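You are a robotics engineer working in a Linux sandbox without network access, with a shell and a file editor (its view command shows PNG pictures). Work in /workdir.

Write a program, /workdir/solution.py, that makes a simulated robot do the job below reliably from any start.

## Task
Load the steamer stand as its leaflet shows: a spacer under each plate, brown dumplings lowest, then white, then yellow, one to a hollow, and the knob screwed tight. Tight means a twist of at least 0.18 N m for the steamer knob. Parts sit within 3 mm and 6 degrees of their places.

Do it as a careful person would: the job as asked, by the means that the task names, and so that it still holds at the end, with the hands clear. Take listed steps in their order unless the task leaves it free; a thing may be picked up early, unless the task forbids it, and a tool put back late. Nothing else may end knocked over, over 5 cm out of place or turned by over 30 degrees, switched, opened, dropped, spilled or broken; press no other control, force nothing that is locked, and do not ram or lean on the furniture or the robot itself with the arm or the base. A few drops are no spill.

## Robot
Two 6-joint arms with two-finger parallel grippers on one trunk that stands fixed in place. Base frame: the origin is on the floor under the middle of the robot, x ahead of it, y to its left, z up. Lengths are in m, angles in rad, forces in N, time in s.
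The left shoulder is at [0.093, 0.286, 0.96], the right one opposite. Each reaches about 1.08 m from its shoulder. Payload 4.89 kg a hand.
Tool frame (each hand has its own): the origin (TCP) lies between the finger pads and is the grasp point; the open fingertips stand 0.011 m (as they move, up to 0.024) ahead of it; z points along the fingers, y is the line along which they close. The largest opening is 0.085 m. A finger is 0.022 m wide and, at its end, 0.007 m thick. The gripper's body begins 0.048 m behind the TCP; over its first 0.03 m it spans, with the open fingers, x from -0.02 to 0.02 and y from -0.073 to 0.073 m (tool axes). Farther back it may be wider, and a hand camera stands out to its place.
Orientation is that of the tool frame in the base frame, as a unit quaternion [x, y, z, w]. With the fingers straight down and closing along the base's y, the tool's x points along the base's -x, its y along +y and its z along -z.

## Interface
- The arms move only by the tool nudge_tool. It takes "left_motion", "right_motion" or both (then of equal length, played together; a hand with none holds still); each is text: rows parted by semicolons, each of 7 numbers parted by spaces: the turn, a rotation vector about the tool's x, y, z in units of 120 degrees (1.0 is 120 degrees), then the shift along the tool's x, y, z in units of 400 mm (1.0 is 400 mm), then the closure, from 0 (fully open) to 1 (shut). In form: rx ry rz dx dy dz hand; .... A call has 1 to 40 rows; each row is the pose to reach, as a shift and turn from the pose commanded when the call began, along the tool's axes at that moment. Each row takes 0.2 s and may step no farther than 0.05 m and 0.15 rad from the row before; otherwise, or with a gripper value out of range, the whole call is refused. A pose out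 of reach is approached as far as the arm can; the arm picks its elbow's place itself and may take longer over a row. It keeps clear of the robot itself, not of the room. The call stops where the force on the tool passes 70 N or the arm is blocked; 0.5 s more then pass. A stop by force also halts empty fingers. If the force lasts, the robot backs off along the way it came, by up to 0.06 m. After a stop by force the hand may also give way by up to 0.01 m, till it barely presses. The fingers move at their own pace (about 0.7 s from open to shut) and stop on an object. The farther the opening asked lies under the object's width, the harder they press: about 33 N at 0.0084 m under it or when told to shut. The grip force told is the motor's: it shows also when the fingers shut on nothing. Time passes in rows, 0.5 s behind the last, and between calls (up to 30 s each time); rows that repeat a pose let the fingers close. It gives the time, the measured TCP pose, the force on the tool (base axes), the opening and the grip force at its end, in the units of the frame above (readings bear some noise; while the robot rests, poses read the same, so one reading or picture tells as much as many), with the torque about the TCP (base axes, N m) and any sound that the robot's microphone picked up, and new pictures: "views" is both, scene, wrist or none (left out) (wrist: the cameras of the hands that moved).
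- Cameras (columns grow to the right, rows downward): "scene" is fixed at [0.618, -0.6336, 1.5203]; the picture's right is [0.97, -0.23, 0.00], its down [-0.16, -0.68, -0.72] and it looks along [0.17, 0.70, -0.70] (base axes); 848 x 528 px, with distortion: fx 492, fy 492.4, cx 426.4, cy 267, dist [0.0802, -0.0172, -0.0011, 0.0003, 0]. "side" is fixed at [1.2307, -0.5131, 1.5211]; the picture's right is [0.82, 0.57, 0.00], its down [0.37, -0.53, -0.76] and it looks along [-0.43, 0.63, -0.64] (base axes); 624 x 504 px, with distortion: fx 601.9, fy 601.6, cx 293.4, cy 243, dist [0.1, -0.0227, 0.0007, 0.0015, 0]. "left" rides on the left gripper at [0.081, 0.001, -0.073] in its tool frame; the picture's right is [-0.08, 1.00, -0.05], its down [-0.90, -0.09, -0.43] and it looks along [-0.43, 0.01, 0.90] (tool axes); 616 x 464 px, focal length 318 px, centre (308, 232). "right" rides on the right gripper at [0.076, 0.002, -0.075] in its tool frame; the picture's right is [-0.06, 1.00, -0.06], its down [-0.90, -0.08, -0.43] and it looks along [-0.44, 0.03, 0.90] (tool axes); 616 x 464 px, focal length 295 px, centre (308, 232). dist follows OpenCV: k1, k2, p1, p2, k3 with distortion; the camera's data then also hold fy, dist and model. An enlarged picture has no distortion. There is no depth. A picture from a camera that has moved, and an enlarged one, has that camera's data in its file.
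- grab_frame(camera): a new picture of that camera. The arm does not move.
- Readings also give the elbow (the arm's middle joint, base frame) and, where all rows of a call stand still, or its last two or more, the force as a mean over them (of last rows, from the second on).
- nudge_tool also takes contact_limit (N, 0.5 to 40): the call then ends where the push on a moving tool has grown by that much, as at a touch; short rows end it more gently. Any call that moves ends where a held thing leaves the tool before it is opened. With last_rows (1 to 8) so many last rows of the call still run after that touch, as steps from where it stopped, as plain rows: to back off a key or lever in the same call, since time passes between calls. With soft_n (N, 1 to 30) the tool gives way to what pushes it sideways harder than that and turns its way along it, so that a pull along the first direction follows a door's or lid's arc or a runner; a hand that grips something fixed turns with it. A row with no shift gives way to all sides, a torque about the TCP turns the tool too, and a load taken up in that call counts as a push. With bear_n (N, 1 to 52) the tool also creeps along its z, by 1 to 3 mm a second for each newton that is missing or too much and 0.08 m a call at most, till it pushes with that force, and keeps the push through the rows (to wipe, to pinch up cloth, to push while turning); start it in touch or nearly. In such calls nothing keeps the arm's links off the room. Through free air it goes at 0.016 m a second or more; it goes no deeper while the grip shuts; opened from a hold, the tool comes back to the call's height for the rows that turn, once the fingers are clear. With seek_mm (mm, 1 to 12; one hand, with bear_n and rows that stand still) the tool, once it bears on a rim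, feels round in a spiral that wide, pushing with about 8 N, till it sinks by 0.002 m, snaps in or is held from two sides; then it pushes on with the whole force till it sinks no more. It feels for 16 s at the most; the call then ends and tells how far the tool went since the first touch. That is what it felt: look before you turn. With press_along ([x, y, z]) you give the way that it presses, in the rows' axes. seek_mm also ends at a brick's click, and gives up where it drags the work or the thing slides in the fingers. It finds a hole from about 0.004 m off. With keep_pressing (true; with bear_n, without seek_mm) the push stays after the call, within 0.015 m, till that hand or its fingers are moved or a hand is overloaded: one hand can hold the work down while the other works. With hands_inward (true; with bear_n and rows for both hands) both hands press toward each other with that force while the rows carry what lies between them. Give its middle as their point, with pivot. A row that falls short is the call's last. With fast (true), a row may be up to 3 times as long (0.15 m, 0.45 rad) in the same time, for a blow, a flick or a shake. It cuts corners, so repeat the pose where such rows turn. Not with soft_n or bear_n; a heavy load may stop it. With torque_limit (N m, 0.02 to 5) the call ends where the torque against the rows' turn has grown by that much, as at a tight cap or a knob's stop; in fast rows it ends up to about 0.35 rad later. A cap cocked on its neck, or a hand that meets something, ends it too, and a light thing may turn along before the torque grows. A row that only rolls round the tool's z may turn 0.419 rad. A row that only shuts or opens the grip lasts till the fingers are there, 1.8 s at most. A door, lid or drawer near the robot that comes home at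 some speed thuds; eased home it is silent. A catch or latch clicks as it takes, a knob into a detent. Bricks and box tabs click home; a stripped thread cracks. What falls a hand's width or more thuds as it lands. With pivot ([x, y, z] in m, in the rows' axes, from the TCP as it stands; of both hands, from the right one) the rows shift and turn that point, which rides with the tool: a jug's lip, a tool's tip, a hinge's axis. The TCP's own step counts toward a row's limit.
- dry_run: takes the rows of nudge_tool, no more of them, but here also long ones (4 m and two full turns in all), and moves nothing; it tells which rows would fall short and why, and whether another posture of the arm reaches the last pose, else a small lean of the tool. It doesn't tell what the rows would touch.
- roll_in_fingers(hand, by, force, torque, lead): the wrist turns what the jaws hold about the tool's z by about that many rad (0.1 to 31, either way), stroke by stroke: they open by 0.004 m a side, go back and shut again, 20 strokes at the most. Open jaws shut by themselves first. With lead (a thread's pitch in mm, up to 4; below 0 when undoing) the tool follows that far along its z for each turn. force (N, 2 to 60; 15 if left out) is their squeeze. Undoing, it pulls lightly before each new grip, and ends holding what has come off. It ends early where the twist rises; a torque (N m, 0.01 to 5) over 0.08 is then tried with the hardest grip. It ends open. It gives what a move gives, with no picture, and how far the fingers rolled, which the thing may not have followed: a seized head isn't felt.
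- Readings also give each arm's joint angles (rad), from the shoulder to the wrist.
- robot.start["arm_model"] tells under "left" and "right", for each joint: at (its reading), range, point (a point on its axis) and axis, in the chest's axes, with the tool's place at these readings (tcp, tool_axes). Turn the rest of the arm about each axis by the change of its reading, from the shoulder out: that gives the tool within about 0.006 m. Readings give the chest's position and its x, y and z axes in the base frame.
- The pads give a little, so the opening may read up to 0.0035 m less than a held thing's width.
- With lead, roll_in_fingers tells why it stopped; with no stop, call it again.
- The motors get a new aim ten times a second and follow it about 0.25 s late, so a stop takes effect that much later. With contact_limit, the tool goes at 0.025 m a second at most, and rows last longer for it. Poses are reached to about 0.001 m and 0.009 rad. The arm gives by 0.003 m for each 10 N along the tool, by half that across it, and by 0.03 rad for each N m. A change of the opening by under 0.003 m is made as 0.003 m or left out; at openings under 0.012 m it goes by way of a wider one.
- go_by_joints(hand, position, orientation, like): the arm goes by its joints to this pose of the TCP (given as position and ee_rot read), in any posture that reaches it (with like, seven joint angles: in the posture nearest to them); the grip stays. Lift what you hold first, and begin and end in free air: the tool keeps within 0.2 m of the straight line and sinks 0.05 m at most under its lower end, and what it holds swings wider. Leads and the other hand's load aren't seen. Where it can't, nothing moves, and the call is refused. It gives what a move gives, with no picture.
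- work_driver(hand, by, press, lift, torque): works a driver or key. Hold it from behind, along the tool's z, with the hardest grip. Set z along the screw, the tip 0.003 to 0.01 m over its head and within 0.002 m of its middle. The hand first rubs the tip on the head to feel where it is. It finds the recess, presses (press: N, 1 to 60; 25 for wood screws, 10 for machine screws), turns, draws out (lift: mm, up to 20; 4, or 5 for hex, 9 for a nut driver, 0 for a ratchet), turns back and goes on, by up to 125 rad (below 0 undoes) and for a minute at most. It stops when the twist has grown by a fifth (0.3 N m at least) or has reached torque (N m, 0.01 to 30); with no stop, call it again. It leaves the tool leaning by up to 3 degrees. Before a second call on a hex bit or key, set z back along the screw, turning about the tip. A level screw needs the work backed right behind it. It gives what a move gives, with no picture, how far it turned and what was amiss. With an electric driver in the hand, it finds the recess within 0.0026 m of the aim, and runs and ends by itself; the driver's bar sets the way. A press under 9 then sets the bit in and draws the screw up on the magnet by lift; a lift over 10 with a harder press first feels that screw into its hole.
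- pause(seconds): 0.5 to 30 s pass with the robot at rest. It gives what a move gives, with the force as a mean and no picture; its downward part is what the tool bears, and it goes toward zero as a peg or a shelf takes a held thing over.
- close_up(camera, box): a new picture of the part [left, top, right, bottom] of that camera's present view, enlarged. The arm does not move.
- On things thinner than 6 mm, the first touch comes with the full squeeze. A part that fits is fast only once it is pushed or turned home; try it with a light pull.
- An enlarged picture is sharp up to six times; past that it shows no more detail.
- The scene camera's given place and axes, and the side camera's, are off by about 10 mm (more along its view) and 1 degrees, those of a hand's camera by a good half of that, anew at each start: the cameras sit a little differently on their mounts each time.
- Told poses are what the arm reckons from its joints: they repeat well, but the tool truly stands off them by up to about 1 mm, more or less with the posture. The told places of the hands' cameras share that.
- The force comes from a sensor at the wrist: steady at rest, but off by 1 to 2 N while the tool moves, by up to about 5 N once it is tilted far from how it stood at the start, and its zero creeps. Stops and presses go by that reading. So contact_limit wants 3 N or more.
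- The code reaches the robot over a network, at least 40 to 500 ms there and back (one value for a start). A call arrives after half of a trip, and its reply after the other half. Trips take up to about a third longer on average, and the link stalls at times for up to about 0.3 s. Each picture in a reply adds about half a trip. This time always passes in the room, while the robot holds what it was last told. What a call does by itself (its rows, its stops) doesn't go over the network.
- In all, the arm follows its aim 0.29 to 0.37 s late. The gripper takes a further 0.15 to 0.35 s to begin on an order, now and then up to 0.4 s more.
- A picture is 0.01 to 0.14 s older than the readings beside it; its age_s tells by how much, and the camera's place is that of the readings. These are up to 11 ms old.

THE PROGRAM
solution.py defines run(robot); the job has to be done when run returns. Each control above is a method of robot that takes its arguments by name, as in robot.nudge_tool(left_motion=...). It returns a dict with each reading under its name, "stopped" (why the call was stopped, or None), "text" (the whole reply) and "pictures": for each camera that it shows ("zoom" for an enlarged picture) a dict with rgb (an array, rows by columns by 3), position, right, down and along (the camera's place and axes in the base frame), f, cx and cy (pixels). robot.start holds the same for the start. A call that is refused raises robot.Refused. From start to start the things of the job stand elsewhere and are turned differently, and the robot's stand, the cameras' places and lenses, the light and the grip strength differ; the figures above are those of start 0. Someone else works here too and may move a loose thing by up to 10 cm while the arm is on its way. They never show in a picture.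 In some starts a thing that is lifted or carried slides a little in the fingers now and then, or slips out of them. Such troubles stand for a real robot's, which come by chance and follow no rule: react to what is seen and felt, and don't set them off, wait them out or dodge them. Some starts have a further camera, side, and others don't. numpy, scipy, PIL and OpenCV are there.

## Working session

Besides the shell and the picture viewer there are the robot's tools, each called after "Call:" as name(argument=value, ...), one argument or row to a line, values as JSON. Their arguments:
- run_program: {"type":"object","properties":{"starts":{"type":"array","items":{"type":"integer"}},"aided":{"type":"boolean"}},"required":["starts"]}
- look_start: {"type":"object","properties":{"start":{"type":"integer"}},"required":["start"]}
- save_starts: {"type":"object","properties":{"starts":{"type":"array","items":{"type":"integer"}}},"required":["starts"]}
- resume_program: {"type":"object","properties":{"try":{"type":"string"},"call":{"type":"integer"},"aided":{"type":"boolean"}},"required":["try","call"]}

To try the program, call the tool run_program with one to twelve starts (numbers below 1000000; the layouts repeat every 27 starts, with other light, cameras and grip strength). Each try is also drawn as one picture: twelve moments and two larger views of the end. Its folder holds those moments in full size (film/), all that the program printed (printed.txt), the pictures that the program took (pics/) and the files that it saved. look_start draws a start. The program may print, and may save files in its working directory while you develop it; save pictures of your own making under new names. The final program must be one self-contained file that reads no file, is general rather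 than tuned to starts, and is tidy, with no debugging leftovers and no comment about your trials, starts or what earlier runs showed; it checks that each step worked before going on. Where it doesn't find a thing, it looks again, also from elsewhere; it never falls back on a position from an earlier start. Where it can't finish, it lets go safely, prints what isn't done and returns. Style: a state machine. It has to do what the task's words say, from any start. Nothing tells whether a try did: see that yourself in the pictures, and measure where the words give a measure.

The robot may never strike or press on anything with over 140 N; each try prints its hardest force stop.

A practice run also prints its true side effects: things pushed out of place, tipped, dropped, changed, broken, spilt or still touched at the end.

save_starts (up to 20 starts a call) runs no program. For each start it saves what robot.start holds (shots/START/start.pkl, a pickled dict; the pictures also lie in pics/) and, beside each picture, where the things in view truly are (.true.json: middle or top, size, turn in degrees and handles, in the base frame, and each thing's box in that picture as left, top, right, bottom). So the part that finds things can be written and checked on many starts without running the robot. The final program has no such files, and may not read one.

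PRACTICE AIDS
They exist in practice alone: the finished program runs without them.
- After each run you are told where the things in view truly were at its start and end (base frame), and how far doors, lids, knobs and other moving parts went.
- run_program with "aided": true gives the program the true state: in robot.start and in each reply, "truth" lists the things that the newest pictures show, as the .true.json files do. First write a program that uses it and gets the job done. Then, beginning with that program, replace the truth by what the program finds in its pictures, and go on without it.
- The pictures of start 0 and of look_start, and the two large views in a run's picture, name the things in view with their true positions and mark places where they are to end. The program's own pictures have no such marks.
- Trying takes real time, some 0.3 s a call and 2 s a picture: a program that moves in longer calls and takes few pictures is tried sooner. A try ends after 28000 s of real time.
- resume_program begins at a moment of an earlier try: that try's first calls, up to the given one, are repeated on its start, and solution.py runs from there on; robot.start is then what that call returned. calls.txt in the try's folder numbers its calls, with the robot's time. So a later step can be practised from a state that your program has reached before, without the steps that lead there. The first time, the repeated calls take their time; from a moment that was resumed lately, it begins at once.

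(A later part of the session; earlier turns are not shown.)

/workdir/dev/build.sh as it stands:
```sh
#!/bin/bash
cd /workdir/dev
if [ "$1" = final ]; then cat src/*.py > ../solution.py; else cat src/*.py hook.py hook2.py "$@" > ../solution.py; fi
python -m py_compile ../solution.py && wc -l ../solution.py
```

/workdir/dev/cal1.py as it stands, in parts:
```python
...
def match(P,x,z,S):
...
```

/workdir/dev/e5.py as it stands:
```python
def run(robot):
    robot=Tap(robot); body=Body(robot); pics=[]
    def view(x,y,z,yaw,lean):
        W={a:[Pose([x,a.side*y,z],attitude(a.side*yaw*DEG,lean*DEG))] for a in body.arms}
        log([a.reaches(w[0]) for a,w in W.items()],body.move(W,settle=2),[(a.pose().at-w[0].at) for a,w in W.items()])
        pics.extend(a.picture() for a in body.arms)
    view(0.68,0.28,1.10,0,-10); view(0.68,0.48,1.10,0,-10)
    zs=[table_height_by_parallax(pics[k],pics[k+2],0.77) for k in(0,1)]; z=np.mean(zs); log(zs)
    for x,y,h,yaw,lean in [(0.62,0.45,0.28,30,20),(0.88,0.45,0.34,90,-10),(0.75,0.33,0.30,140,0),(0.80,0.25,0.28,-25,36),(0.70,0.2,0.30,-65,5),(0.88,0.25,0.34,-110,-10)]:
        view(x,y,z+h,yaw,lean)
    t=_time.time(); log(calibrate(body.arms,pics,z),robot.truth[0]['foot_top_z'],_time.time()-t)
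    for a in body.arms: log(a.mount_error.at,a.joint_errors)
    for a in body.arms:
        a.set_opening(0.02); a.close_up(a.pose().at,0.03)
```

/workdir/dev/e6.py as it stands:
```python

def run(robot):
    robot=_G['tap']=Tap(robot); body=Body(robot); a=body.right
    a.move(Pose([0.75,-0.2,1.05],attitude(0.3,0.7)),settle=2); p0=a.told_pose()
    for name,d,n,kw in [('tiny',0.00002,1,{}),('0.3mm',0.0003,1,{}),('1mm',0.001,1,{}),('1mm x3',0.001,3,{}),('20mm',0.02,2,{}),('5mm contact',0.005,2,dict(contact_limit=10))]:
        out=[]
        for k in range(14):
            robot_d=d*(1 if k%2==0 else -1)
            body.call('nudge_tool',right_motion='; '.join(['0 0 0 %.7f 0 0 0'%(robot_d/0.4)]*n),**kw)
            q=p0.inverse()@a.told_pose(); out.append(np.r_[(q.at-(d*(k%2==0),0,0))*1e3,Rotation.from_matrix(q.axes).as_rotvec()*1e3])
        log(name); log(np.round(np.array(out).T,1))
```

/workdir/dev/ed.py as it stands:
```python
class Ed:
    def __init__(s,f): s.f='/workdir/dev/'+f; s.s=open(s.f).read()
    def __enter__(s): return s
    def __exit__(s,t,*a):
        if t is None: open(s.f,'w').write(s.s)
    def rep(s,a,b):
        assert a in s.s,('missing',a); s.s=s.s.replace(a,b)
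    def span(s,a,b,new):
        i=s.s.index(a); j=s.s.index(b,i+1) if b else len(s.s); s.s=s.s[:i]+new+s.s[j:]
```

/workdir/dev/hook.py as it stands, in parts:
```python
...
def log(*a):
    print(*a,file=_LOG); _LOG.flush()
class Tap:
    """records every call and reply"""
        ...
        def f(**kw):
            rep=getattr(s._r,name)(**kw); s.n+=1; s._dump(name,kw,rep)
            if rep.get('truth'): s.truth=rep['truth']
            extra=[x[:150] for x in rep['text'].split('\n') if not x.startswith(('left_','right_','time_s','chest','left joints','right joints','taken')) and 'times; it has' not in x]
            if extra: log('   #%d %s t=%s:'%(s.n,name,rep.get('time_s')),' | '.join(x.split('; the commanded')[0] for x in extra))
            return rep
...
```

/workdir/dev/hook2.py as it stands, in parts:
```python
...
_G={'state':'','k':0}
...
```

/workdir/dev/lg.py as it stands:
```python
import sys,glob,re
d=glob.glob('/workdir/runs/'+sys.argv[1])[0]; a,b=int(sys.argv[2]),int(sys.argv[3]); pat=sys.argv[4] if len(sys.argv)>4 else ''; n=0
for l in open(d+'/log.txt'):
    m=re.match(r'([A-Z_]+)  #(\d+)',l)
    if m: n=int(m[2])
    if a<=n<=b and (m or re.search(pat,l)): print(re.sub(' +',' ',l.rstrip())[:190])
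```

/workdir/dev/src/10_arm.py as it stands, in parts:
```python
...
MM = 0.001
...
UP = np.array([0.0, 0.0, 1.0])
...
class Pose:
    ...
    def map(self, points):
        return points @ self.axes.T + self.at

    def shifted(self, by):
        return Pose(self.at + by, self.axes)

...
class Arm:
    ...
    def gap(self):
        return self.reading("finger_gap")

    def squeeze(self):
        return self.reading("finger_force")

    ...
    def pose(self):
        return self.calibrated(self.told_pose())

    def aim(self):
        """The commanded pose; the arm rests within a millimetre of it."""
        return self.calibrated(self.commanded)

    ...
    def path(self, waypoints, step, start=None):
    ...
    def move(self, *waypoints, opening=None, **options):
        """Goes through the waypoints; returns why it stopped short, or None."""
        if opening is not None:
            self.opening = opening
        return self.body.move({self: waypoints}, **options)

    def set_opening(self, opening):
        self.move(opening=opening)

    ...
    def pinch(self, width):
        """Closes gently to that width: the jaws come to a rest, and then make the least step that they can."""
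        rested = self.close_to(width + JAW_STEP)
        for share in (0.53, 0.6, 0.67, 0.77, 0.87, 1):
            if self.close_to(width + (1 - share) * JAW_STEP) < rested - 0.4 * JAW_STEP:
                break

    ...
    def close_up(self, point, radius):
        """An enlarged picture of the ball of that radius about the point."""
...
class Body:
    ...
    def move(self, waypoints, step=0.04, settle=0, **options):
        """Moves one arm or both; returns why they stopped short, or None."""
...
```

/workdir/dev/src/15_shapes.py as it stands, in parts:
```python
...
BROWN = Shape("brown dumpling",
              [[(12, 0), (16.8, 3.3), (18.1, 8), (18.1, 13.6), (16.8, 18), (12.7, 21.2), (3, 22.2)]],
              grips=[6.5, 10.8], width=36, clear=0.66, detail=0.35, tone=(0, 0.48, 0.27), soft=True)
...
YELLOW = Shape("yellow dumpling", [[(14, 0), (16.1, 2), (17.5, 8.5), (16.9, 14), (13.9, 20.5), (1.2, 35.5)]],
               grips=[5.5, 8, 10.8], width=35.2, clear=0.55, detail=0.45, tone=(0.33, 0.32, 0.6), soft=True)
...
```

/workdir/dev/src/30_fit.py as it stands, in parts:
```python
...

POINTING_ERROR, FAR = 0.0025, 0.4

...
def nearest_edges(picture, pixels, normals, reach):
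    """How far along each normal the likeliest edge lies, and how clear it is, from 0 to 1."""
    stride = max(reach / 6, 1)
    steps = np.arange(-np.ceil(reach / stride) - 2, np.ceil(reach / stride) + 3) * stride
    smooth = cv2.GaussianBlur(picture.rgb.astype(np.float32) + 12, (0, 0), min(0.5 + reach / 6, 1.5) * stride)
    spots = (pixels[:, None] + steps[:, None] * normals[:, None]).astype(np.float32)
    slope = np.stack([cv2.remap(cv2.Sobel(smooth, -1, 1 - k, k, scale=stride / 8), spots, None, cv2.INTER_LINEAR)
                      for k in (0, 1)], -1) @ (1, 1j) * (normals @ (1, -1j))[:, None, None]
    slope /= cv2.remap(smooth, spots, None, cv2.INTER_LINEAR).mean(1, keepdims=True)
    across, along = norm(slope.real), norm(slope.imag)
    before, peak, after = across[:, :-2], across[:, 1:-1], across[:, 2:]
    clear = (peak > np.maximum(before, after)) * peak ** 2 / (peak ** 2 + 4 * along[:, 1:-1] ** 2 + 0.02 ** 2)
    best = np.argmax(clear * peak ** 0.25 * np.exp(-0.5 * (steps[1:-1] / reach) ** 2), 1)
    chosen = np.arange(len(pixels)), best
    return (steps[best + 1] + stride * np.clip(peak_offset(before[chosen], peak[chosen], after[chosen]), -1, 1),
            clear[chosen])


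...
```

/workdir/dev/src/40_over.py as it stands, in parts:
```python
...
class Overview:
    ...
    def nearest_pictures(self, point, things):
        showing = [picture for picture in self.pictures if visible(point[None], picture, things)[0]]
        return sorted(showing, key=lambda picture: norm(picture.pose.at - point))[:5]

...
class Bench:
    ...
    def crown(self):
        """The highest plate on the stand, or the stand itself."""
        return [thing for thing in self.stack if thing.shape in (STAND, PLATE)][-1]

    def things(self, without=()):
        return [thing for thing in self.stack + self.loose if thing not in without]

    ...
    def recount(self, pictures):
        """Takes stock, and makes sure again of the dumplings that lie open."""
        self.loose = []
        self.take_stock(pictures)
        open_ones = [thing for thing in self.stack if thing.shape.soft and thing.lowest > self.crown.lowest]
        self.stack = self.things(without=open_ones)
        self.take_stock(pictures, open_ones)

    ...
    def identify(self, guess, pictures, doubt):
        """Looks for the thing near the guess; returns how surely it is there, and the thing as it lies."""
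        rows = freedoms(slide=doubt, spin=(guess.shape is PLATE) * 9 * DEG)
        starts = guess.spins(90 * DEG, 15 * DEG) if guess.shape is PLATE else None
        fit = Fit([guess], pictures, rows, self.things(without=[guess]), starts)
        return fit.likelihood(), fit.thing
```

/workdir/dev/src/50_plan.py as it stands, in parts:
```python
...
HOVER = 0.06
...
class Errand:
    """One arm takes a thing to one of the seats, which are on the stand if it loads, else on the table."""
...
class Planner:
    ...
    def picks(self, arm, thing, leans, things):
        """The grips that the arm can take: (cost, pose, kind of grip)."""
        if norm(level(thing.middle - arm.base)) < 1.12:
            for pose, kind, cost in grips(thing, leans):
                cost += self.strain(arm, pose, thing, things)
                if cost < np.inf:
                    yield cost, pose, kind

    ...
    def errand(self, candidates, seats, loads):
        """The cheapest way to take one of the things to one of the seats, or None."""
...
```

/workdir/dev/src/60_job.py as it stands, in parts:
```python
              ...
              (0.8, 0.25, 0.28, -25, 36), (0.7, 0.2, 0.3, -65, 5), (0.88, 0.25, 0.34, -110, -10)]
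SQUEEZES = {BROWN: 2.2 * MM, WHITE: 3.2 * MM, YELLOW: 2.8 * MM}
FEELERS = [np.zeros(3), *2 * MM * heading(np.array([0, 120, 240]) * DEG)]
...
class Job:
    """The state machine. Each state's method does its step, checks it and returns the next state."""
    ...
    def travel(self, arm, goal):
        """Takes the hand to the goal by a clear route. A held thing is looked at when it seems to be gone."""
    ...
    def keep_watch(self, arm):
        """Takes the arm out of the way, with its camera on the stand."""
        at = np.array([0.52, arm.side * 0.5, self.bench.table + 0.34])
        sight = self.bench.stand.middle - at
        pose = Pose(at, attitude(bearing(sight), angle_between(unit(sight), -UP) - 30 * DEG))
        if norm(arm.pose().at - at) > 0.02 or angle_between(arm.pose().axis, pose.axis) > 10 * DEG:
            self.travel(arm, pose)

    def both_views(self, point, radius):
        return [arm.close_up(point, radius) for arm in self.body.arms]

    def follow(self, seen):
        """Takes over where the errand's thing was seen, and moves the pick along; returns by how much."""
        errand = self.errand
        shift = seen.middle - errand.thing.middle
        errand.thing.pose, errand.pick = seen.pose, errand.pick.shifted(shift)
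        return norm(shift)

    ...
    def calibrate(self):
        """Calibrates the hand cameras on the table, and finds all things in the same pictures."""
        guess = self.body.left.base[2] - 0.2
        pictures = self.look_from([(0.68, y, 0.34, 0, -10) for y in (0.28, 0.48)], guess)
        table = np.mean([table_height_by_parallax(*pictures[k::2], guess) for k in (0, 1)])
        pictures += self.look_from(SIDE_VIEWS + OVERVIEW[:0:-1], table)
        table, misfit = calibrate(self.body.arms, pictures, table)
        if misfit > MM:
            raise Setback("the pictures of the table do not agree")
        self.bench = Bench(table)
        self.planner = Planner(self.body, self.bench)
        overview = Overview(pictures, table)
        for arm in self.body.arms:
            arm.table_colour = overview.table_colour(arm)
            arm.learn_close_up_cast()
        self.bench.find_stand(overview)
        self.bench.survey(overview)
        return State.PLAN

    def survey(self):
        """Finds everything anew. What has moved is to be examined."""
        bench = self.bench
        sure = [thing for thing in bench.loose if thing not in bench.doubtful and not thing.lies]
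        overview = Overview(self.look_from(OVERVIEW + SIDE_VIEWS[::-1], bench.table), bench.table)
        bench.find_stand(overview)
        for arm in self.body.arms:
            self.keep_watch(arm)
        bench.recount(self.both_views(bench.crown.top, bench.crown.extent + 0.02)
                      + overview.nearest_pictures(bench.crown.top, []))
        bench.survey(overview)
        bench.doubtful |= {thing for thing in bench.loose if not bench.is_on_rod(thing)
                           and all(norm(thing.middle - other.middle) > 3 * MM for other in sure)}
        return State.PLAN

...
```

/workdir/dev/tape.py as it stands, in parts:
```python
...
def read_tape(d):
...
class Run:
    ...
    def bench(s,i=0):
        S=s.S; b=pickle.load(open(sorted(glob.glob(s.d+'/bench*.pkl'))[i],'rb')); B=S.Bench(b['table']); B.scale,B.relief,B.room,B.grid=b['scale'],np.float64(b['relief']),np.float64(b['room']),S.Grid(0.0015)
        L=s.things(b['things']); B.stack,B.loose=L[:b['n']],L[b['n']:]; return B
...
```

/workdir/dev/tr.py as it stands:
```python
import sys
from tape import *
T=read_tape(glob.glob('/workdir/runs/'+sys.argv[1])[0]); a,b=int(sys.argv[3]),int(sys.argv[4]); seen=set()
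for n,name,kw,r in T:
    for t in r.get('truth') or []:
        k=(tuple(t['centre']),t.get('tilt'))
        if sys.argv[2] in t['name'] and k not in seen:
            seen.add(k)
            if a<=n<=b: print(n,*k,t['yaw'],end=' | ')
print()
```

```bash
cd /workdir/dev && cat > t26.py <<'E'
# squeeze readings on dumplings per run, and natural losses
import sys,glob,re,numpy as np,pickle
for d in [x for a in sys.argv[1:] for x in sorted(glob.glob('/workdir/runs/'+a))]:
    k=pickle.load(open(sorted(glob.glob(d+'/bench*'))[0],'rb'))['scale']
    S={}; lost=[]; inj=False; cur=''; sq=None
    for l in open(d+'/log.txt'):
        m=re.match(r'([A-Z_]+)  #(\d+)',l)
        if m: st=m[1]
        m=re.match(r'   (left|right) (\w+).*(load|aside)',l)
        if m: cur=m[2][:2]+('>' if m[3]=='aside' else ''); inj=False; sq=None
        m=re.match(r'   gap (\S+) squeeze (\S+)',l)
        if m: sq=float(m[2]); S.setdefault(cur,[]).append((sq,float(m[1])/k))
        if 'INJ' in l: inj=True
        if 'not in the fingers' in l and not inj: lost.append('%s/%s/%s'%(cur,st[:2],sq))
    print(d[-11:],'k%.2f'%k,'max %.0f'%np.median([x[0] for x in S.get('sp',[(0,0)])]),' '.join('%s %s g%.1f'%(c,np.round(np.percentile(np.array(S[c])[:,0],[0,50,100]),1),np.median(np.array(S[c])[:,1])) for c in('br','wh','ye') if c in S),' '.join(lost))
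E
python t26.py '028*' '031*' '032*' '033*'; head -30 sq2.py
```

```text
028_start10 k1.03 max 31 br [0.5 0.7 1.6] g34.3 wh [0.7 1.2 1.9] g31.9 ye [1.  1.4 2.2] g34.0 
028_start11 k1.07 max 35 br [0.1 0.7 1.6] g34.2 wh [0.9 1.1 1.6] g31.5 ye [0.1 1.1 2.4] g33.5 ye/CA/0.4 ye/CA/0.1 ye/CA/0.1
028_start12 k0.93 max 33 br [0.2 0.8 1.1] g34.2 wh [0.4 1.3 1.7] g31.3 ye [1.1 1.4 1.8] g33.8 
028_start13 k1.06 max 41 br [0.5 0.9 1.6] g33.9 wh [0.2 1.  1.9] g31.7 ye [0.8 1.4 1.9] g33.6 
028_start17 k1.08 max 39 br [0.4 0.8 1.5] g34.1 wh [0.5 1.3 1.8] g31.5 ye [0.4 1.1 2. ] g33.8 kn>/GR/None
/028_start4 k0.92 max 37 br [0.5 1.  1.7] g34.1 wh [0.8 1.2 1.8] g31.4 ye [0.4 1.2 2.1] g33.6 sp/GR/None br/CA/0.9
031_start12 k0.93 max 33 br [0.1 1.  1.9] g34.2 wh [0.4 1.2 2.1] g31.6 ye [0.4 1.  1.8] g33.6 
031_start14 k0.94 max 38 br [0.6 1.2 1.5] g34.4 wh [1.3 1.5 2.2] g31.5 ye [1.2 1.7 2.4] g33.5 
031_start16 k0.93 max 28 br [0.1 0.8 1.2] g33.9 wh [1.1 1.5 2.1] g31.3 ye [0.4 1.4 2.6] g32.9 ye/GR/None
032_start18 k0.93 max 25 br [0.3 0.6 1. ] g34.0 wh [0.2 0.6 1.2] g31.3 wh>/GR/None
032_start19 k1.03 max 36 br [0.4 0.8 1.2] g34.4 
032_start21 k0.94 max 39 br [0.4 1.1 1.5] g34.0 wh [0.8 1.5 2.5] g32.0 ye [0.7 1.8 4. ] g33.7 
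032_start23 k1.01 max 37 br [0.1 0.8 1.4] g34.5 wh [0.6 1.4 1.9] g31.6 ye [0.9 1.8 3. ] g33.5 wh>/CA/0.5 wh>/GR/None
032_start25 k1.00 max 41  sp/CA/40.9 sp/CA/41.0
032_start26 k0.97 max 21 br [0.1 0.8 1.5] g34.1 wh [0.5 1.2 1.7] g31.3 ye [0.4 0.9 1.8] g33.8 sp/GR/None pl/GR/None ye/GR/None
033_start27 k1.05 max 40  
033_start28 k1.07 max 26 br [0.4 0.9 1.3] g34.3 wh [0.4 1.1 1.7] g31.8 ye [0.8 0.9 1.3] g33.7 br/CA/0.9 br/CA/0.5 ye/GR/None ye/GR/None ye/GR/None ye/GR/None ye/GR/None
033_start29 k1.00 max 41 br [0.4 1.1 1.4] g34.2 wh [1.1 1.6 2. ] g31.3 
033_start30 k0.99 max 22 br [0.4 0.6 1.1] g34.8 wh [0.6 1.  1.1] g31.7 
033_start31 k0.92 max 31 br [0.4 0.7 1.4] g34.0 wh [1.  1.4 1.7] g31.2 pl/CA/31.3
033_start32 k0.92 max 21 br [0.4 0.6 1.3] g34.2 wh [0.7 1.3 1.7] g31.8 
import sys,re
from tape import *
S=load_src()
for d in sorted(sum((glob.glob('/workdir/runs/'+p) for p in sys.argv[2:]),[])):
    R=Run(S,d); T={n:(name,kw,r) for n,name,kw,r in R.T}; L=open(d+'/log.txt').read().split('\n'); k_=R.b['scale']; print(d[-11:],'scale %.3f'%k_)
    for i,l in enumerate(L):
        m=re.match(r'   (left|right) (\w+)',l)
        if m: h,s=m.groups()
        if l.startswith('GRASP') and s in sys.argv[1]:
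            n=int(l.split('#')[1].split()[0]); e=next(int(x.split('#')[1].split()[0]) for x in L[i:] if x.startswith(('CARRY','RECOVER')))
            w={'brown':36,'white':34,'yellow':35.2}[s]*k_
            f=R.fits[int(re.search(r'fit(\d+)',next(x for x in L[i:] if ' fit' in x)).group(1))]; t=R.things(f['out'])[0]; x=R.true(f,t)
            ks=[k for k in range(n+1,e+1) if h+'_finger_gap' in T[k][2]]; op=[k for k in ks if w-T[k][2][h+'_finger_gap']*1e3<-5][-1]
            if not x: continue
            R.body.readings=T[op][2]; a=getattr(R.body,h); P=a.pose(); ang=S.attitude_angles(P.axes)/S.DEG; rel=P.inverse().map(np.array(x['centre']))*1e3
            print('  ',s[0],n,'spin %4.0f lean %3.0f'%((x['yaw']-ang[0])%180,ang[1]),'rel',np.round(rel,1),'size',np.round(np.array(x['size'])*1e3/k_,1),' '.join('%.1f:%.1f%s'%(w-T[k][2][h+'_finger_gap']*1e3,T[k][2][h+'_finger_force'],'!'*bool(T[k][2]['stopped'])) for k in ks if k>op))
```

```bash
cd /workdir/dev && ls ../runs | head -32 | tr '\n' ' '; echo; for f in e3.py e4.py e5.py e6.py x1.py x2.py x3.py; do echo "== $f: $(grep -v '^$' $f | head -3 | cut -c1-160 | tr '\n' '|')"; done; for r in $(ls -d ../runs/0{0,1}* ../runs/02[0-7]*); do echo "$r $(wc -l < $r/printed.txt) $(cat $r/log.txt 2>/dev/null | wc -l)"; done | tr '\n' ';' | sed 's/..\/runs\///g'
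```

```text
003_start6 004_start6 005_start6 006_start17 006_start41 006_start6 007_start6 008_start0 008_start15 008_start17 008_start20 008_start24 008_start3 008_start5 008_start7 009_start15 009_start17 009_start24 010_start15 011_start15 011_start17 011_start24 011_start7 012_start1 012_start15 012_start17 012_start2 012_start24 012_start7 013_start1 013_start17 013_start7 
== e3.py: def clos(g): return float(np.clip(1-g/0.0852,0,1))|def handcam(b,h):|    s=b.r.start; c=s['pictures'][h]; R0=Rot.from_quat(s[h+'_ee_rot']).as_matrix(); p0=np.array(s[h+'_position']); p,R=b.pose(h); Q=R@R0.T|
== e4.py: def run(robot):|    b=Bot(robot); z0=0.739|    def side(h,P,yaw,half,tag,dist=0.08,up=0.03,tilt=50):|
== e5.py: def run(robot):|    robot=Tap(robot); body=Body(robot); pics=[]|    def view(x,y,z,yaw,lean):|
== e6.py: def run(robot):|    robot=_G['tap']=Tap(robot); body=Body(robot); a=body.right|    a.move(Pose([0.75,-0.2,1.05],attitude(0.3,0.7)),settle=2); p0=a.told_pose()|
== x1.py: def run(robot):|    _G['tap']=Tap(robot); _G['fits']=open('fits.pkl','wb'); J=Job(_G['tap']); J.calibrate(); B=J.bench; arm=J.body.right; J.keep_watch(J.body.left)|    out=open('x.txt','w')|
== x2.py: def run(robot):|    _G['tap']=Tap(robot); _G['fits']=open('fits.pkl','wb'); J=Job(_G['tap']); arm=J.body.right; out=open('x.txt','w')|    def rows(gs):|
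== x3.py: def run(robot):|    _G['tap']=Tap(robot); r=_G['tap']; R=r.start|    def pose(R): return Pose(R['right_position'],Rotation.from_quat(R['right_ee_rot']).as_matrix())|
003_start6 22 0;004_start6 0 96;005_start6 0 42;006_start17 0 18;006_start41 0 18;006_start6 0 18;007_start6 0 11;008_start0 0 12;008_start15 0 12;008_start17 0 12;008_start20 0 12;008_start24 0 12;008_start3 0 12;008_start5 0 12;008_start7 0 12;009_start15 2 56;009_start17 2 56;009_start24 2 56;010_start15 0 42;011_start15 2 290;011_start17 3 101;011_start24 2 72;011_start7 2 138;012_start1 4 233;012_start15 4 338;012_start17 3 551;012_start2 2 348;012_start24 4 237;012_start7 3 124;013_start1 0 24;013_start17 0 27;013_start7 0 31;014_start1 0 38;014_start17 0 47;014_start2 0 38;014_start7 0 38;015_start15 0 62;015_start17 0 42;015_start2 0 45;016_start15 0 27;017_start15 0 45;017_start17 0 31;017_start2 0 35;018_start15 0 33;019_start15 0 42;019_start17 0 42;019_start2 0 45;020_start2 14 8;022_start1 6 567;022_start2 6 267;023_start15 10 1446;023_start17 4 1080;023_start22 10 1816;023_start4 4 1142;024_start17 0 0;025_start17 0 0;026_start17 0 0;027_start17 0 0;
```

```bash
cd /workdir/dev && cat x1.py | tail -18; for r in 013_start1 014_start17 014_start2 015_start2 017_start17 019_start2; do echo == $r; head -9 ../runs/$r/x.txt | cut -c1-230; done
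```

```text
        J.errand=Errand(arm,t,P[0][1],[],False); J.travel(arm,J.errand.pick.shifted(HOVER*UP)); arm.set_opening(t.width+0.01)
        q,seen=B.identify(t,[arm.close_up(t.middle,0.035)],8*MM)
        if q<0.4: continue
        J.follow(seen); pick=J.errand.pick; arm.move(pick,step=0.02,settle=1); w=t.width
        for sq in [2.2,2.8,3.4]*(4 if t.shape is BROWN else 2):
            R=[]
            def do(*p,o,**k):
                t0=J.body.readings['time_s']; s=arm.move(*p,opening=w-o*MM,**k); e=(w-arm.gap())*1e3; R.append('%.1f:%.1f%s'%(e,arm.squeeze(),'!'*bool(s or abs(e-o)>2.5 or arm.squeeze()>4)))
            do(o=sq-3); g=arm.gap()
            for d in (1.6,1.8,2.0,2.3,2.6,3):
                do(o=sq-3+d)
                if arm.gap()<g-1.2*MM: break
                R.pop()
            do(pick.shifted(0.015*UP),o=sq-3+d,step=5*MM,settle=1); do(pick.shifted(0.003*UP),o=sq-3+d)
            arm.set_opening(t.width+0.01); arm.move(pick)
            print(t.shape.name[0]+str(sq),'w0.0',' '.join(R),'d%.1f'%d,file=out); out.flush()
        print('--',file=out)
        arm.move(arm.aim().shifted(HOVER*UP))
== 013_start1
lean 0
   0 slow -1.5:0.1 2.7:1.3 5.0:2.5 5.0:2.6 5.0:2.7 5.0:3.1 Fz 0.6 truth: d=[-0.   0.3  0.7] tilt=0 45
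   0 fast 3.8:2.2 3.8:1.9 3.8:1.7 3.8:2.1 Fz 1.6 truth: d=[-0.   0.3  0.7] tilt=0 54
   2.5 slow -2.3:0.0 1.2:0.2 5.0:0.0! 4.6:1.0 4.6:0.3 4.6:0.3 Fz 0.0 truth: d=[-0.   0.3  0.7] tilt=0 65
   2.5 fast 4.6:0.1 4.6:0.2 4.6:0.2 4.6:0.3 Fz 0.0 truth: d=[-0.   0.3  0.7] tilt=0 74
   5 slow -2.3:0.2 1.5:0.0 5.0:0.4 5.0:0.5 5.0:0.0 5.0:0.0 Fz 0.0 truth: d=[-0.   1.3  0.7] tilt=0 85
   5 fast 5.0:0.1 5.0:0.0 5.0:0.1 5.0:0.1 Fz 0.0 truth: d=[-0.   0.3  0.7] tilt=0 94
   7 slow -2.3:0.1 1.5:0.1 5.0:0.0 5.0:0.1 5.0:0.0 5.0:0.1 Fz 0.0 truth: d=[-0.   0.3  0.7] tilt=0 105
== 014_start17
light w0.0 3.1:1.7 3.1:1.3 3.1:1.1
lean30 w0.0 7.1:29.8 2.0:0.1! 4.8:1.7
roll w0.0 5.1:1.1! 5.4:1.3 5.4:0.9
base w3.6 4.4:5.7 4.7:0.5! 4.7:1.1
--
rise w0.0 4.3:2.0 4.3:2.2 4.3:2.4
mid w0.0 4.8:2.4 4.8:3.1 4.8:2.9
steps w0.0 5.4:1.4 5.1:1.4 5.1:1.0
base w0.0 5.1:1.7 5.1:1.5 5.1:1.9
== 014_start2
lean30 w0.0 4.7:2.7 4.7:2.1 4.7:2.3
steps w0.0 5.3:0.0! 5.0:1.1 5.0:1.1
--
base w0.0 4.7:1.6 5.0:3.1! 5.0:2.2
steps w0.0 5.3:2.7 5.3:2.4 5.3:2.1
mid w0.0 4.7:2.8 4.7:2.1 4.7:2.2
light w0.0 2.5:1.0 2.5:1.3 2.5:1.0
high w0.0 5.0:2.1 5.0:1.3 5.0:1.1
roll w0.0 4.2:2.3 -4.5:0.1! 3.3:9.7
== 015_start2
b1.2 w0.0 1.4:0.4 1.4:0.3 1.4:0.2
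b1.7 w0.0 0.5:2.7! 1.9:0.6 1.9:1.4
b2.2 w0.0 -7.3:1.2! 2.2:0.7 2.2:0.7!
b1.2 w0.0 1.1:0.7 1.1:0.0 1.1:1.0
b1.7 w0.0 1.9:0.6 1.9:0.4 1.9:0.4
b2.2 w0.0 2.5:0.1! 2.2:0.8 2.2:0.1
b1.2 w0.0 1.4:0.0 1.4:0.1 1.4:0.1
b1.7 w0.0 1.4:0.0 1.4:0.0 1.4:0.0
b2.2 w0.0 2.2:0.3 2.2:0.5 2.2:0.4
== 017_start17
b0.2 w0.0 0.3:0.3 0.3:0.6 up5 2.6:1.2 2.6:1.2
b0.6 w0.0 0.6:0.4 0.6:0.6 up4 3.1:1.1 3.1:1.1
b1.0 w0.0 0.3:0.1 0.3:0.8 up4 4.3:2.3 4.3:2.0
b1.4 w0.0 1.5:0.8 1.5:0.0 up3 4.0:1.9 4.0:1.8
b0.2 w0.0 -0.2:0.0 -0.2:0.1 up0
b0.6 w0.0 -0.2:0.1 -0.2:0.1 up0
b1.0 w0.0 0.6:0.3 0.6:0.2 up5 4.0:2.4 4.0:2.2
b1.4 w0.0 1.2:0.8 1.2:0.6 up4 4.3:2.7 4.3:2.7
b0.2 w0.0 0.3:0.3 0.3:0.6 up4 2.6:1.2 2.6:1.1
== 019_start2
b2.2 w0.0 -0.6:0.0 3.0:0.5 3.0:0.9 3.0:0.7 d3.0
b2.8 w0.0 0.2:0.0 3.0:0.6 3.0:1.0 3.0:0.1 d2.6
b3.4 w0.0 0.2:0.0 3.0:0.4 3.0:0.9 2.5:0.7 d1.6
b2.2 w0.0 -0.9:0.0 1.9:0.8 1.9:0.5 1.9:0.4 d1.6
b2.8 w0.0 -0.3:0.1 2.5:1.0 2.5:0.2 2.5:0.4 d2.0
b3.4 w0.0 0.5:0.0 3.3:0.8 3.3:1.0 3.3:1.3 d2.6
b2.2 w0.0 -0.6:0.0 2.2:0.7 2.2:0.2 2.2:0.7 d2.3
b2.8 w0.0 -0.6:0.1 2.2:0.6 2.2:0.6 2.2:0.6 d1.6
b3.4 w0.0 0.2:0.0 3.0:0.5 3.0:0.6 3.0:0.7 d2.0
```

```bash
cd /workdir/dev && cat ../runs/019*/x.txt ../runs/018*/x.txt | python -c "
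import sys,re,numpy as np
D={}
for l in sys.stdin:
    p=l.split()
    if len(p)>4: D.setdefault(p[0],[]).append((('!' in l),[tuple(map(float,x.strip('!').split(':'))) for x in p[3:6]]))
for k,v in sorted(D.items()): a=np.array([x[1] for x in v]); print(k,len(v),'events',sum(x[0] for x in v),'depth %.1f force %.1f max %.1f'%(np.median(a[...,0]),np.median(a[...,1]),a[...,1].max()))
"; python - <<'E'
import sys; sys.path.insert(0,'/workdir/dev')
from tape import *
import re
# in job runs: per dumpling errand, depth vs rebounds / max force
D={}
for d in [x for a in ('028*','031*','032*','033*') for x in sorted(glob.glob('/workdir/runs/'+a))]:
    k=pickle.load(open(sorted(glob.glob(d+'/bench*'))[0],'rb'))['scale']; T={n:r for n,_,_,r in read_tape(d)}; L=open(d+'/log.txt').read().split('\n')
    for i,l in enumerate(L):
        m=re.match(r'   (left|right) (\w+).*(load|aside)',l)
        if m: h,s,kind=m.groups()
        if l.startswith('GRASP') and s in('brown','white','yellow') and kind=='load':
            n=int(l.split('#')[1].split()[0]); j=next((j for j in range(i,len(L)) if L[j].startswith(('RELEASE','RECOVER'))),None)
            if j is None or any('INJ' in x for x in L[i:j]): continue
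            e=int(L[j].split('#')[1].split()[0]); w={'brown':36,'white':34,'yellow':35.2}[s]*k
            R=[(w-T[c][h+'_finger_gap']*1e3,T[c][h+'_finger_force'],'left the' in (T[c]['stopped'] or '')) for c in range(n+1,e+1) if h+'_finger_gap' in T[c]]
            if len(R)>4: R=np.array(R); D.setdefault(s,[]).append((np.median(R[-4:,0]),R[:,1].max(),R[:,2].any(),L[j].startswith('RECOVER'),k))
for s,v in D.items():
    v=np.array(v,float)
    for lo,hi in((-1,1.6),(1.6,2.1),(2.1,2.6),(2.6,3.1),(3.1,9)):
        u=v[(v[:,0]>lo)&(v[:,0]<=hi)]
        if len(u): print(s,lo,hi,'n',len(u),'maxF',np.round(np.percentile(u[:,1],[50,90,100]),1),'left-tool',int(u[:,2].sum()),'lost',int(u[:,3].sum()))
E
```

```text
brown -1 1.6 n 25 maxF [1.2 1.6 1.9] left-tool 2 lost 0
brown 1.6 2.1 n 38 maxF [1.2 1.5 1.9] left-tool 1 lost 2
brown 2.1 2.6 n 15 maxF [1.2 1.5 1.7] left-tool 1 lost 1
white 1.6 2.1 n 12 maxF [1.6 2.  2.2] left-tool 4 lost 0
white 2.1 2.6 n 35 maxF [1.5 2.1 5.4] left-tool 4 lost 0
white 2.6 3.1 n 20 maxF [1.7 2.  2.5] left-tool 2 lost 0
yellow -1 1.6 n 32 maxF [1.6 2.  2.5] left-tool 11 lost 2
yellow 1.6 2.1 n 11 maxF [1.8 2.4 2.4] left-tool 2 lost 1
yellow 2.1 2.6 n 12 maxF [1.2 2.3 3. ] left-tool 3 lost 6
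yellow 2.6 3.1 n 5 maxF [1.1 3.1 4. ] left-tool 2 lost 3
yellow 3.1 9 n 1 maxF [2.9 2.9 2.9] left-tool 1 lost 1Traceback (most recent call last):
  File "<string>", line 6, in <module>
    if len(p)>4: D.setdefault(p[0],[]).append((('!' in l),[tuple(map(float,x.strip('!').split(':'))) for x in p[3:6]]))
                                                           ~~~~~^^^^^^^^^^^^^^^^^^^^^^^^^^^^^^^^^^^^
ValueError: could not convert string to float: '0.1(4.7s)'
```

```bash
cd /workdir/dev && cat ../runs/019*/x.txt | python -c "
import sys,re,numpy as np
D={}
for l in sys.stdin:
    p=l.split()
    if len(p)>4: D.setdefault(p[0],[]).append((('!' in l),[tuple(map(float,x.strip('!').split(':'))) for x in p[3:6]]))
for k,v in sorted(D.items()): a=np.array([x[1] for x in v]); print(k,len(v),'events',sum(x[0] for x in v),'depth %.1f force %.1f max %.1f'%(np.median(a[...,0]),np.median(a[...,1]),a[...,1].max()))
"; python - <<'E'
import sys; sys.path.insert(0,'/workdir/dev')
from tape import *
for d,a,b in (('033_start28',389,401),('033_start28',493,504),('033_start28',1054,1064),('033_start28',1115,1125)):
    print(' '.join('%.1f>%.1f:%.1f%s'%((1-float(kw['right_motion'].split()[-1]))*85.2,r['right_finger_gap']*1e3,r['right_finger_force'],'!'*bool(r['stopped'])) for n,_,kw,r in read_tape('/workdir/runs/'+d) if a<=n<=b and 'right_motion' in kw))
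E
```

```text
b2.2 48 events 0 depth 1.9 force 0.8 max 1.6
b2.8 48 events 1 depth 2.3 force 1.0 max 1.9
b3.4 48 events 8 depth 2.6 force 0.9 max 1.9
w2.2 12 events 0 depth 1.9 force 0.7 max 1.5
w2.8 12 events 0 depth 2.6 force 1.2 max 1.7
w3.4 12 events 0 depth 2.6 force 1.3 max 2.7
y2.2 12 events 1 depth 1.5 force 1.0 max 2.2
y2.8 12 events 1 depth 1.8 force 1.1 max 1.8
y3.4 12 events 3 depth 2.1 force 1.4 max 2.9
48.5>48.1:0.0 39.3>39.2:0.1 37.7>39.2:0.1 37.5>39.2:0.1 37.3>39.2:0.2 37.0>39.2:0.0 36.7>36.4:1.2 36.7>36.4:0.9 36.7>36.0:0.0! 36.7>36.0:0.0
48.5>48.4:0.0 39.3>39.2:0.0 37.7>39.2:0.0 37.5>39.2:0.1 37.3>39.2:0.0 37.0>36.7:0.9 37.0>36.7:0.5 37.0>36.4:0.0! 37.0>36.4:0.0
47.6>47.2:0.0 47.6>47.2:0.0 37.8>38.3:0.0 36.2>35.6:0.4 36.2>35.3:0.0 36.2>35.3:0.1 36.2>35.3:0.1 36.2>35.3:0.1 36.2>35.3:0.0
47.6>47.2:0.1 47.6>47.2:0.1 37.8>38.3:0.1 36.2>40.0:0.0! 36.2>36.0:0.1 36.2>36.0:0.1 36.2>36.0:0.0 36.2>36.0:0.1 36.2>36.0:0.0 36.2>36.0:0.1
```

```bash
cd /workdir/dev && python - <<'E'
from ed import Ed
with Ed('src/30_fit.py') as e:
    e.rep('POINTING_ERROR, FAR = 0.0025, 0.4','POINTING_ERROR, FAR = 0.002, 0.4')
    e.rep('slope /= cv2.remap(smooth, spots, None, cv2.INTER_LINEAR).mean(1, keepdims=True)','slope /= np.maximum(cv2.remap(smooth, spots, None, cv2.INTER_LINEAR).mean(1, keepdims=True), 1)')
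with Ed('src/60_job.py') as e:
    e.span('        bench.recount(','        bench.survey(overview)','''        spot = bench.crown.pose.at + 0.04 * UP
        bench.recount(self.both_views(spot, 0.1) + overview.nearest_pictures(spot, []))
''')
    e.rep('BROWN: 2.2 * MM','BROWN: 2.6 * MM')
E
cat > x6.py <<'E'

def run(robot):
    _G['tap']=Tap(robot); _G['fits']=open('fits.pkl','wb'); J=Job(_G['tap']); J.calibrate(); B=J.bench; arm=J.body.right; J.keep_watch(J.body.left)
    out=open('x.txt','w')
    for shape,hs in((YELLOW,(5.5,7,8.5,10.8,12)),(BROWN,(6.5,10.8,13))):
        t=min([t for t in B.loose if t.shape is shape],key=lambda t:min([p[0] for p in J.planner.picks(arm,t,[0.],B.things([t]))],default=1e9))
        P=min(J.planner.picks(arm,t,[0.],B.things([t])),key=lambda p:p[0]); h0=P[2][1]
        J.errand=Errand(arm,t,P[1],[],False); J.travel(arm,J.errand.pick.shifted(HOVER*UP)); arm.set_opening(t.width+0.01); w=t.width
        for h in hs:
            R=[]
            for sq in ([2.8,4,5.2] if shape is YELLOW and h>8 else [2.8]):
                J.follow(B.identify(t,[arm.close_up(t.middle,0.035)],3*MM)[1]); pick=J.errand.pick.shifted(UP*(h*MM*t.scale-h0)); arm.move(pick,step=0.02,settle=1)
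                arm.pinch(w-sq*MM); f=[]
                for _ in range(3): arm.move(); f.append(arm.squeeze())
                s='%.1f:%.1f:%.1f'%((w-arm.opening)*1e3,(w-arm.gap())*1e3,np.mean(f)); f=[]
                st=arm.move(pick.shifted(0.008*UP),step=5*MM,settle=1)
                for _ in range(3): arm.move(); f.append(arm.squeeze())
                R.append(s+'>%.1f%s'%(np.mean(f),'!'*bool(st))); arm.move(pick.shifted(0.001*UP)); arm.set_opening(t.width+0.01)
            print(shape.name[0],h,' '.join(R),file=out); out.flush()
        arm.move(arm.aim().shifted(HOVER*UP))
E
./build.sh x6.py
```

```text
2083 ../solution.py
```

Call:
run_program(
  starts=[28,29],
  aided=true,
)

```text
start 28: the program ran to its end; ended at 347 s after 263 calls; force stops 0; side effects: none; picture: runs/034_start28/film.png
truly, at the start (base frame, m): steamer stand middle [0.964, 0.037, 0.844], turned -7.0 degrees; spacer tube middle [0.595, -0.229, 0.755], turned 95.0 degrees; steamer plate middle [0.743, 0.146, 0.758], turned -50.0 degrees; jaggery dumpling middle [0.742, -0.163, 0.758], turned -100.0 degrees; jaggery dumpling middle [0.855, -0.25, 0.758], turned 99.0 degrees; jaggery dumpling middle [0.739, -0.288, 0.758], turned 77.0 degrees; jaggery dumpling middle [0.716, -0.349, 0.758], turned -77.0 degrees; spacer tube middle [0.618, -0.061, 0.755], turned 126.0 degrees; steamer plate middle [0.759, 0.33, 0.758], turned -50.0 degrees; rice dumpling middle [0.811, -0.186, 0.763], turned -98.0 degrees; rice dumpling middle [0.862, -0.197, 0.763], turned -76.0 degrees; rice dumpling middle [0.842, -0.309, 0.763], turned 158.0 degrees; rice dumpling middle [0.785, -0.38, 0.763], turned -127.0 degrees; spacer tube middle [0.704, -0.027, 0.755], turned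 -171.0 degrees; steamer plate middle [1.015, 0.297, 0.758], turned 61.0 degrees; saffron dumpling middle [0.8, -0.254, 0.765], turned -109.0 degrees
truly, at the end (base frame, m): steamer stand middle [0.964, 0.037, 0.844], turned -7.0 degrees; spacer tube middle [0.595, -0.229, 0.755], turned 95.0 degrees; steamer plate middle [0.743, 0.146, 0.758], turned -50.0 degrees; jaggery dumpling middle [0.742, -0.163, 0.758], turned -100.0 degrees; jaggery dumpling middle [0.855, -0.25, 0.758], turned 99.0 degrees; jaggery dumpling middle [0.74, -0.289, 0.758], turned 78.0 degrees; jaggery dumpling middle [0.716, -0.349, 0.758], turned -77.0 degrees; spacer tube middle [0.618, -0.061, 0.755], turned 126.0 degrees; steamer plate middle [0.759, 0.33, 0.758], turned -50.0 degrees; rice dumpling middle [0.811, -0.186, 0.763], turned -98.0 degrees; rice dumpling middle [0.862, -0.197, 0.763], turned -76.0 degrees; rice dumpling middle [0.842, -0.309, 0.763], turned 158.0 degrees; rice dumpling middle [0.785, -0.38, 0.763], turned -127.0 degrees; spacer tube middle [0.704, -0.027, 0.755], turned -171.0 degrees; steamer plate middle [1.015, 0.297, 0.758], turned 61.0 degrees; saffron dumpling middle [0.8, -0.252, 0.765], turned -102.0 degrees

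start 29: the program ran to its end; ended at 291 s after 249 calls; force stops 0; side effects: ds saffron2 broken; picture: runs/034_start29/film.png
truly, at the start (base frame, m): steamer stand middle [0.848, 0.023, 0.828], turned 90.0 degrees; spacer tube middle [0.913, -0.114, 0.745], turned -155.0 degrees; steamer plate middle [0.681, 0.131, 0.748], turned 175.0 degrees; jaggery dumpling middle [0.765, -0.184, 0.748], turned 115.0 degrees; jaggery dumpling middle [0.879, -0.186, 0.748], turned -33.0 degrees; jaggery dumpling middle [0.751, -0.378, 0.748], turned 113.0 degrees; jaggery dumpling middle [0.823, -0.213, 0.748], turned 80.0 degrees; spacer tube middle [0.66, -0.388, 0.745], turned -146.0 degrees; steamer plate middle [0.719, 0.38, 0.748], turned -69.0 degrees; rice dumpling middle [0.763, -0.325, 0.753], turned 14.0 degrees; rice dumpling middle [0.821, -0.264, 0.753], turned 158.0 degrees; rice dumpling middle [0.828, -0.311, 0.753], turned -8.0 degrees; rice dumpling middle [0.817, -0.386, 0.753], turned -128.0 degrees; spacer tube middle [0.958, -0.304, 0.745], turned 123.0 degrees; steamer plate middle [0.879, 0.269, 0.748], turned -51.0 degrees; saffron dumpling middle [0.778, -0.243, 0.755], turned 175.0 degrees
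truly, at the end (base frame, m): steamer stand middle [0.848, 0.023, 0.828], turned 90.0 degrees; spacer tube middle [0.913, -0.114, 0.745], turned -155.0 degrees; steamer plate middle [0.681, 0.131, 0.748], turned 175.0 degrees; jaggery dumpling middle [0.765, -0.184, 0.748], turned 115.0 degrees; jaggery dumpling middle [0.879, -0.186, 0.748], turned -33.0 degrees; jaggery dumpling middle [0.751, -0.378, 0.748], turned 113.0 degrees; jaggery dumpling middle [0.822, -0.213, 0.748], turned 80.0 degrees; spacer tube middle [0.66, -0.388, 0.745], turned -146.0 degrees; steamer plate middle [0.719, 0.38, 0.748], turned -69.0 degrees; rice dumpling middle [0.763, -0.325, 0.753], turned 14.0 degrees; rice dumpling middle [0.821, -0.264, 0.753], turned 158.0 degrees; rice dumpling middle [0.828, -0.311, 0.753], turned -8.0 degrees; rice dumpling middle [0.817, -0.386, 0.753], turned -128.0 degrees; spacer tube middle [0.958, -0.304, 0.745], turned 123.0 degrees; steamer plate middle [0.879, 0.269, 0.748], turned -51.0 degrees; saffron dumpling middle [0.778, -0.243, 0.755], turned 175.0 degrees
```

```bash
cd /workdir/dev && paste ../runs/034*/x.txt; python lg.py 033_start29 908 931 | cut -c1-130 | tail -14; python tr.py 033_start29 plate 300 1200; grep -h scrutinised ../runs/033*/log.txt | grep "truth" | cut -c15-110
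```

```text
y 5.5 1.4:1.2:1.0>1.4	y 5.5 2.8:1.0:0.7>1.2
y 7 1.8:1.2:1.3>1.1	y 7 1.4:2.0:1.8>1.7
y 8.5 2.4:2.3:1.8>1.7 2.6:2.3:1.9>1.9 3.8:3.2:2.7>2.8	y 8.5 2.4:2.2:1.9>1.6 2.6:2.7:1.7>1.5 3.8:3.4:0.7>0.4
y 10.8 1.4:2.0:0.8>0.6 3.3:3.6:1.1>1.3 4.8:3.9:2.3>0.1	y 10.8 1.8:2.7:0.0>0.1 2.6:3.9:0.0>0.0 3.8:4.6:0.6>0.7
y 12 2.4:2.9:0.5>0.7 3.3:3.6:0.8>0.7 4.8:4.8:1.5>1.8	y 12 1.8:2.7:0.1>0.0 2.6:3.4:0.1>0.0 3.8:4.6:0.0>0.0
b 6.5 1.8:2.1:1.0>0.9	b 6.5 1.4:2.3:0.8>1.3
b 10.8 2.4:2.9:0.7>1.1	b 10.8 2.4:2.8:0.9>1.2
b 13 1.8:2.5:0.6>0.5	b 13 2.4:2.8:0.6>0.6
 fit705 plate q=0.72 at [ 0.7183 -0.135 0.7664] moved [ 0. -0. 0.] tilt 17.3 truth: d=[ 0.3 1. -0.6] tilt=17
 fit706 plate q=0.93 at [ 0.7168 -0.1338 0.7612] moved [-0.3 -0.2 0.6] tilt 162.7 truth: d=[-1.2 2.2 -5.8] tilt=17
 fit707 plate q=0.17 at [1.1163 0.0929 0.754 ] moved [ -7.2 -11.6 6. ] tilt 10.3
 fit708 plate q=0.16 at [1.1168 0.0917 0.7534] moved [ 0.5 -1.2 -0.7] tilt 13.4
 fit709 plate q=0.25 at [1.1149 0.0925 0.7486] moved [-2.5 -0.4 0.5] tilt 176.1
 fit710 plate q=0.16 at [ 1.1002 -0.1744 0.7433] moved [-12.8 -10.4 -4.8] tilt 11.7
 fit711 plate q=0.16 at [ 1.1005 -0.175 0.7433] moved [ 0.4 -0.6 0. ] tilt 11.6
 fit712 plate q=0.24 at [ 1.0982 -0.1726 0.7364] moved [-0.9 1.2 -0.9] tilt 161.9
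 fit713 plate q=0.12 at [ 0.5448 -0.695 0.7399] moved [ 4.8 -16.5 -8.2] tilt 11.1
 fit714 plate q=0.14 at [ 0.5437 -0.6957 0.7375] moved [-1.1 -0.7 -2.5] tilt 7.2
 fit715 plate q=0.22 at [ 0.549 -0.6993 0.7298] moved [ 3.1 -4.9 -4.2] tilt 170.5
 fit716 plate q=0.11 at [ 0.4634 -0.5732 0.7532] moved [1.4 0.3 5.1] tilt 10.9
 fit717 plate q=0.11 at [ 0.464 -0.573 0.7537] moved [0.6 0.1 0.5] tilt 11.0
 fit718 plate q=0.21 at [ 0.4639 -0.5746 0.7475] moved [ 1.6 -1.4 0.3] tilt 167.1
387 (0.681, 0.131, 0.772) 0 175.0 | 389 (0.681, 0.131, 0.773) 0 175.0 | 390 (0.7, -0.115, 0.824) 46 166.0 | 390 (0.648, -0.055, 0.784) 0 -105.0 | 391 (0.711, -0.117, 0.832) 17 166.0 | 391 (0.634, -0.044, 0.784) 0 -104.0 | 392 (0.718, -0.135, 0.767) 17 171.0 | 392 (0.621, -0.034, 0.784) 2 -103.0 | 400 (0.621, -0.033, 0.784) 2 -103.0 | 474 (0.879, 0.269, 0.773) 0 -50.0 | 477 (0.621, -0.034, 0.946) 0 -102.0 | 483 (0.622, -0.033, 0.936) 0 -102.0 | 484 (0.621, -0.033, 0.857) 0 -102.0 | 485 (0.622, -0.033, 0.838) 0 -102.0 | 486 (0.718, -0.136, 0.767) 17 171.0 | 486 (0.621, -0.033, 0.784) 1 -103.0 | 486 (0.621, -0.033, 0.838) 1 -102.0 | 1029 (0.719, -0.135, 0.767) 17 171.0 | 
spacer q0.77 5 pics tilt 0 truth: d=[ 1.2  0.3 -0.3] tilt=0
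spacer q0.72 5 pics tilt 0 truth: d=[ 1.   0.5 -0.3] tilt=0
spacer q0.76 5 pics tilt 0 truth: d=[ 1.  -0.2 -0.3] tilt=0
spacer q0.87 5 pics tilt 0 truth: d=[-0.  -0.1  0.3] tilt=0
plate q0.65 5 pics tilt 0 truth: d=[ 0.4 -0.3  1.1] tilt=0
brown dumpling q0.91 5 pics tilt 0 truth: d=[-0.4  0.1  0.6] tilt=0
brown dumpling q0.89 5 pics tilt 0 truth: d=[-0.1 -0.4  0.6] tilt=0
white dumpling q0.77 5 pics tilt 106 truth: d=[-1.2 -0.1 -1.2] tilt=0
white dumpling q0.92 5 pics tilt 10 truth: d=[ 0.1 -0.4  1.1] tilt=70
white dumpling q0.79 5 pics tilt 44 truth: d=[-0.7 -0.5  0.6] tilt=70
white dumpling q0.89 5 pics tilt 67 truth: d=[0.4 0.2 0.2] tilt=70
white dumpling q0.99 5 pics tilt 0 truth: d=[ 0.  -0.5  0.1] tilt=0
spacer q0.75 5 pics tilt 90 truth: d=[0.2 0.5 0.3] tilt=90
brown dumpling q0.85 5 pics tilt 1 truth: d=[0.2 0.4 0.7] tilt=0
spacer q0.76 5 pics tilt 90 truth: d=[0.2 0.6 0.3] tilt=90
plate q0.61 5 pics tilt 163 truth: d=[-0.5  1.3 -5.8] tilt=17
spacer q0.76 5 pics tilt 90 truth: d=[0.3 0.6 0.2] tilt=90
plate q0.62 5 pics tilt 163 truth: d=[-0.9  2.4 -5.2] tilt=17
spacer q0.77 5 pics tilt 90 truth: d=[0.2 0.6 0.3] tilt=90
white dumpling q0.88 5 pics tilt 75 truth: d=[ 0.5 -0.1 -0.1] tilt=70
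white dumpling q0.99 5 pics tilt 0 truth: d=[ 0.2  0.2 -0.3] tilt=0
spacer q0.90 5 pics tilt 0 truth: d=[-0.   0.3 -3.9] tilt=180
spacer q0.77 5 pics tilt 90 truth: d=[0.2 0.7 0.3] tilt=90
plate q0.61 5 pics tilt 163 truth: d=[-0.9  2.5 -5.2] tilt=17
spacer q0.89 5 pics tilt 0 truth: d=[-0.5  0.5  0.1] tilt=0
plate q0.63 5 pics tilt 163 truth: d=[-0.7  2.5 -5.3] tilt=17
plate q0.62 5 pics tilt 163 truth: d=[-0.9  2.7 -5.4] tilt=17
plate q0.61 5 pics tilt 163 truth: d=[-0.6  2.5 -5.4] tilt=17
plate q0.61 5 pics tilt 163 truth: d=[-0.6  1.7 -5.4] tilt=17
plate q0.62 5 pics tilt 163 truth: d=[-0.5  1.6 -5.6] tilt=17
white dumpling q0.95 5 pics tilt 0 truth: d=[ 0.  -0.8 -0.2] tilt=0
white dumpling q0.80 5 pics tilt 43 truth: d=[-0.5  0.3  0. ] tilt=4
,guess,pictures); log('  scrutinised',t.shape.name,'q%.2f'%q,len(pictures),'pics tilt %.0f'%(t.p
,guess,pictures); log('  scrutinised',t.shape.name,'q%.2f'%q,len(pictures),'pics tilt %.0f'%(t.p
spacer q0.84 5 pics tilt 0 truth: d=[-0.5  0.1  0.4] tilt=0
plate q0.64 5 pics tilt 0 truth: d=[-0.  -0.4  0.7] tilt=0
white dumpling q0.86 5 pics tilt 108 truth: d=[ 0.2 -0.1  0.1] tilt=117
,guess,pictures); log('  scrutinised',t.shape.name,'q%.2f'%q,len(pictures),'pics tilt %.0f'%(t.p
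,guess,pictures); log('  scrutinised',t.shape.name,'q%.2f'%q,len(pictures),'pics tilt %.0f'%(t.p
white dumpling q0.92 5 pics tilt 8 truth: d=[-0.4  0.3 -0.1] tilt=0
white dumpling q0.83 5 pics tilt 108 truth: d=[ 0.5 -0.4 -0.2] tilt=117
,guess,pictures); log('  scrutinised',t.shape.name,'q%.2f'%q,len(pictures),'pics tilt %.0f'%(t.p
,guess,pictures); log('  scrutinised',t.shape.name,'q%.2f'%q,len(pictures),'pics tilt %.0f'%(t.p
```

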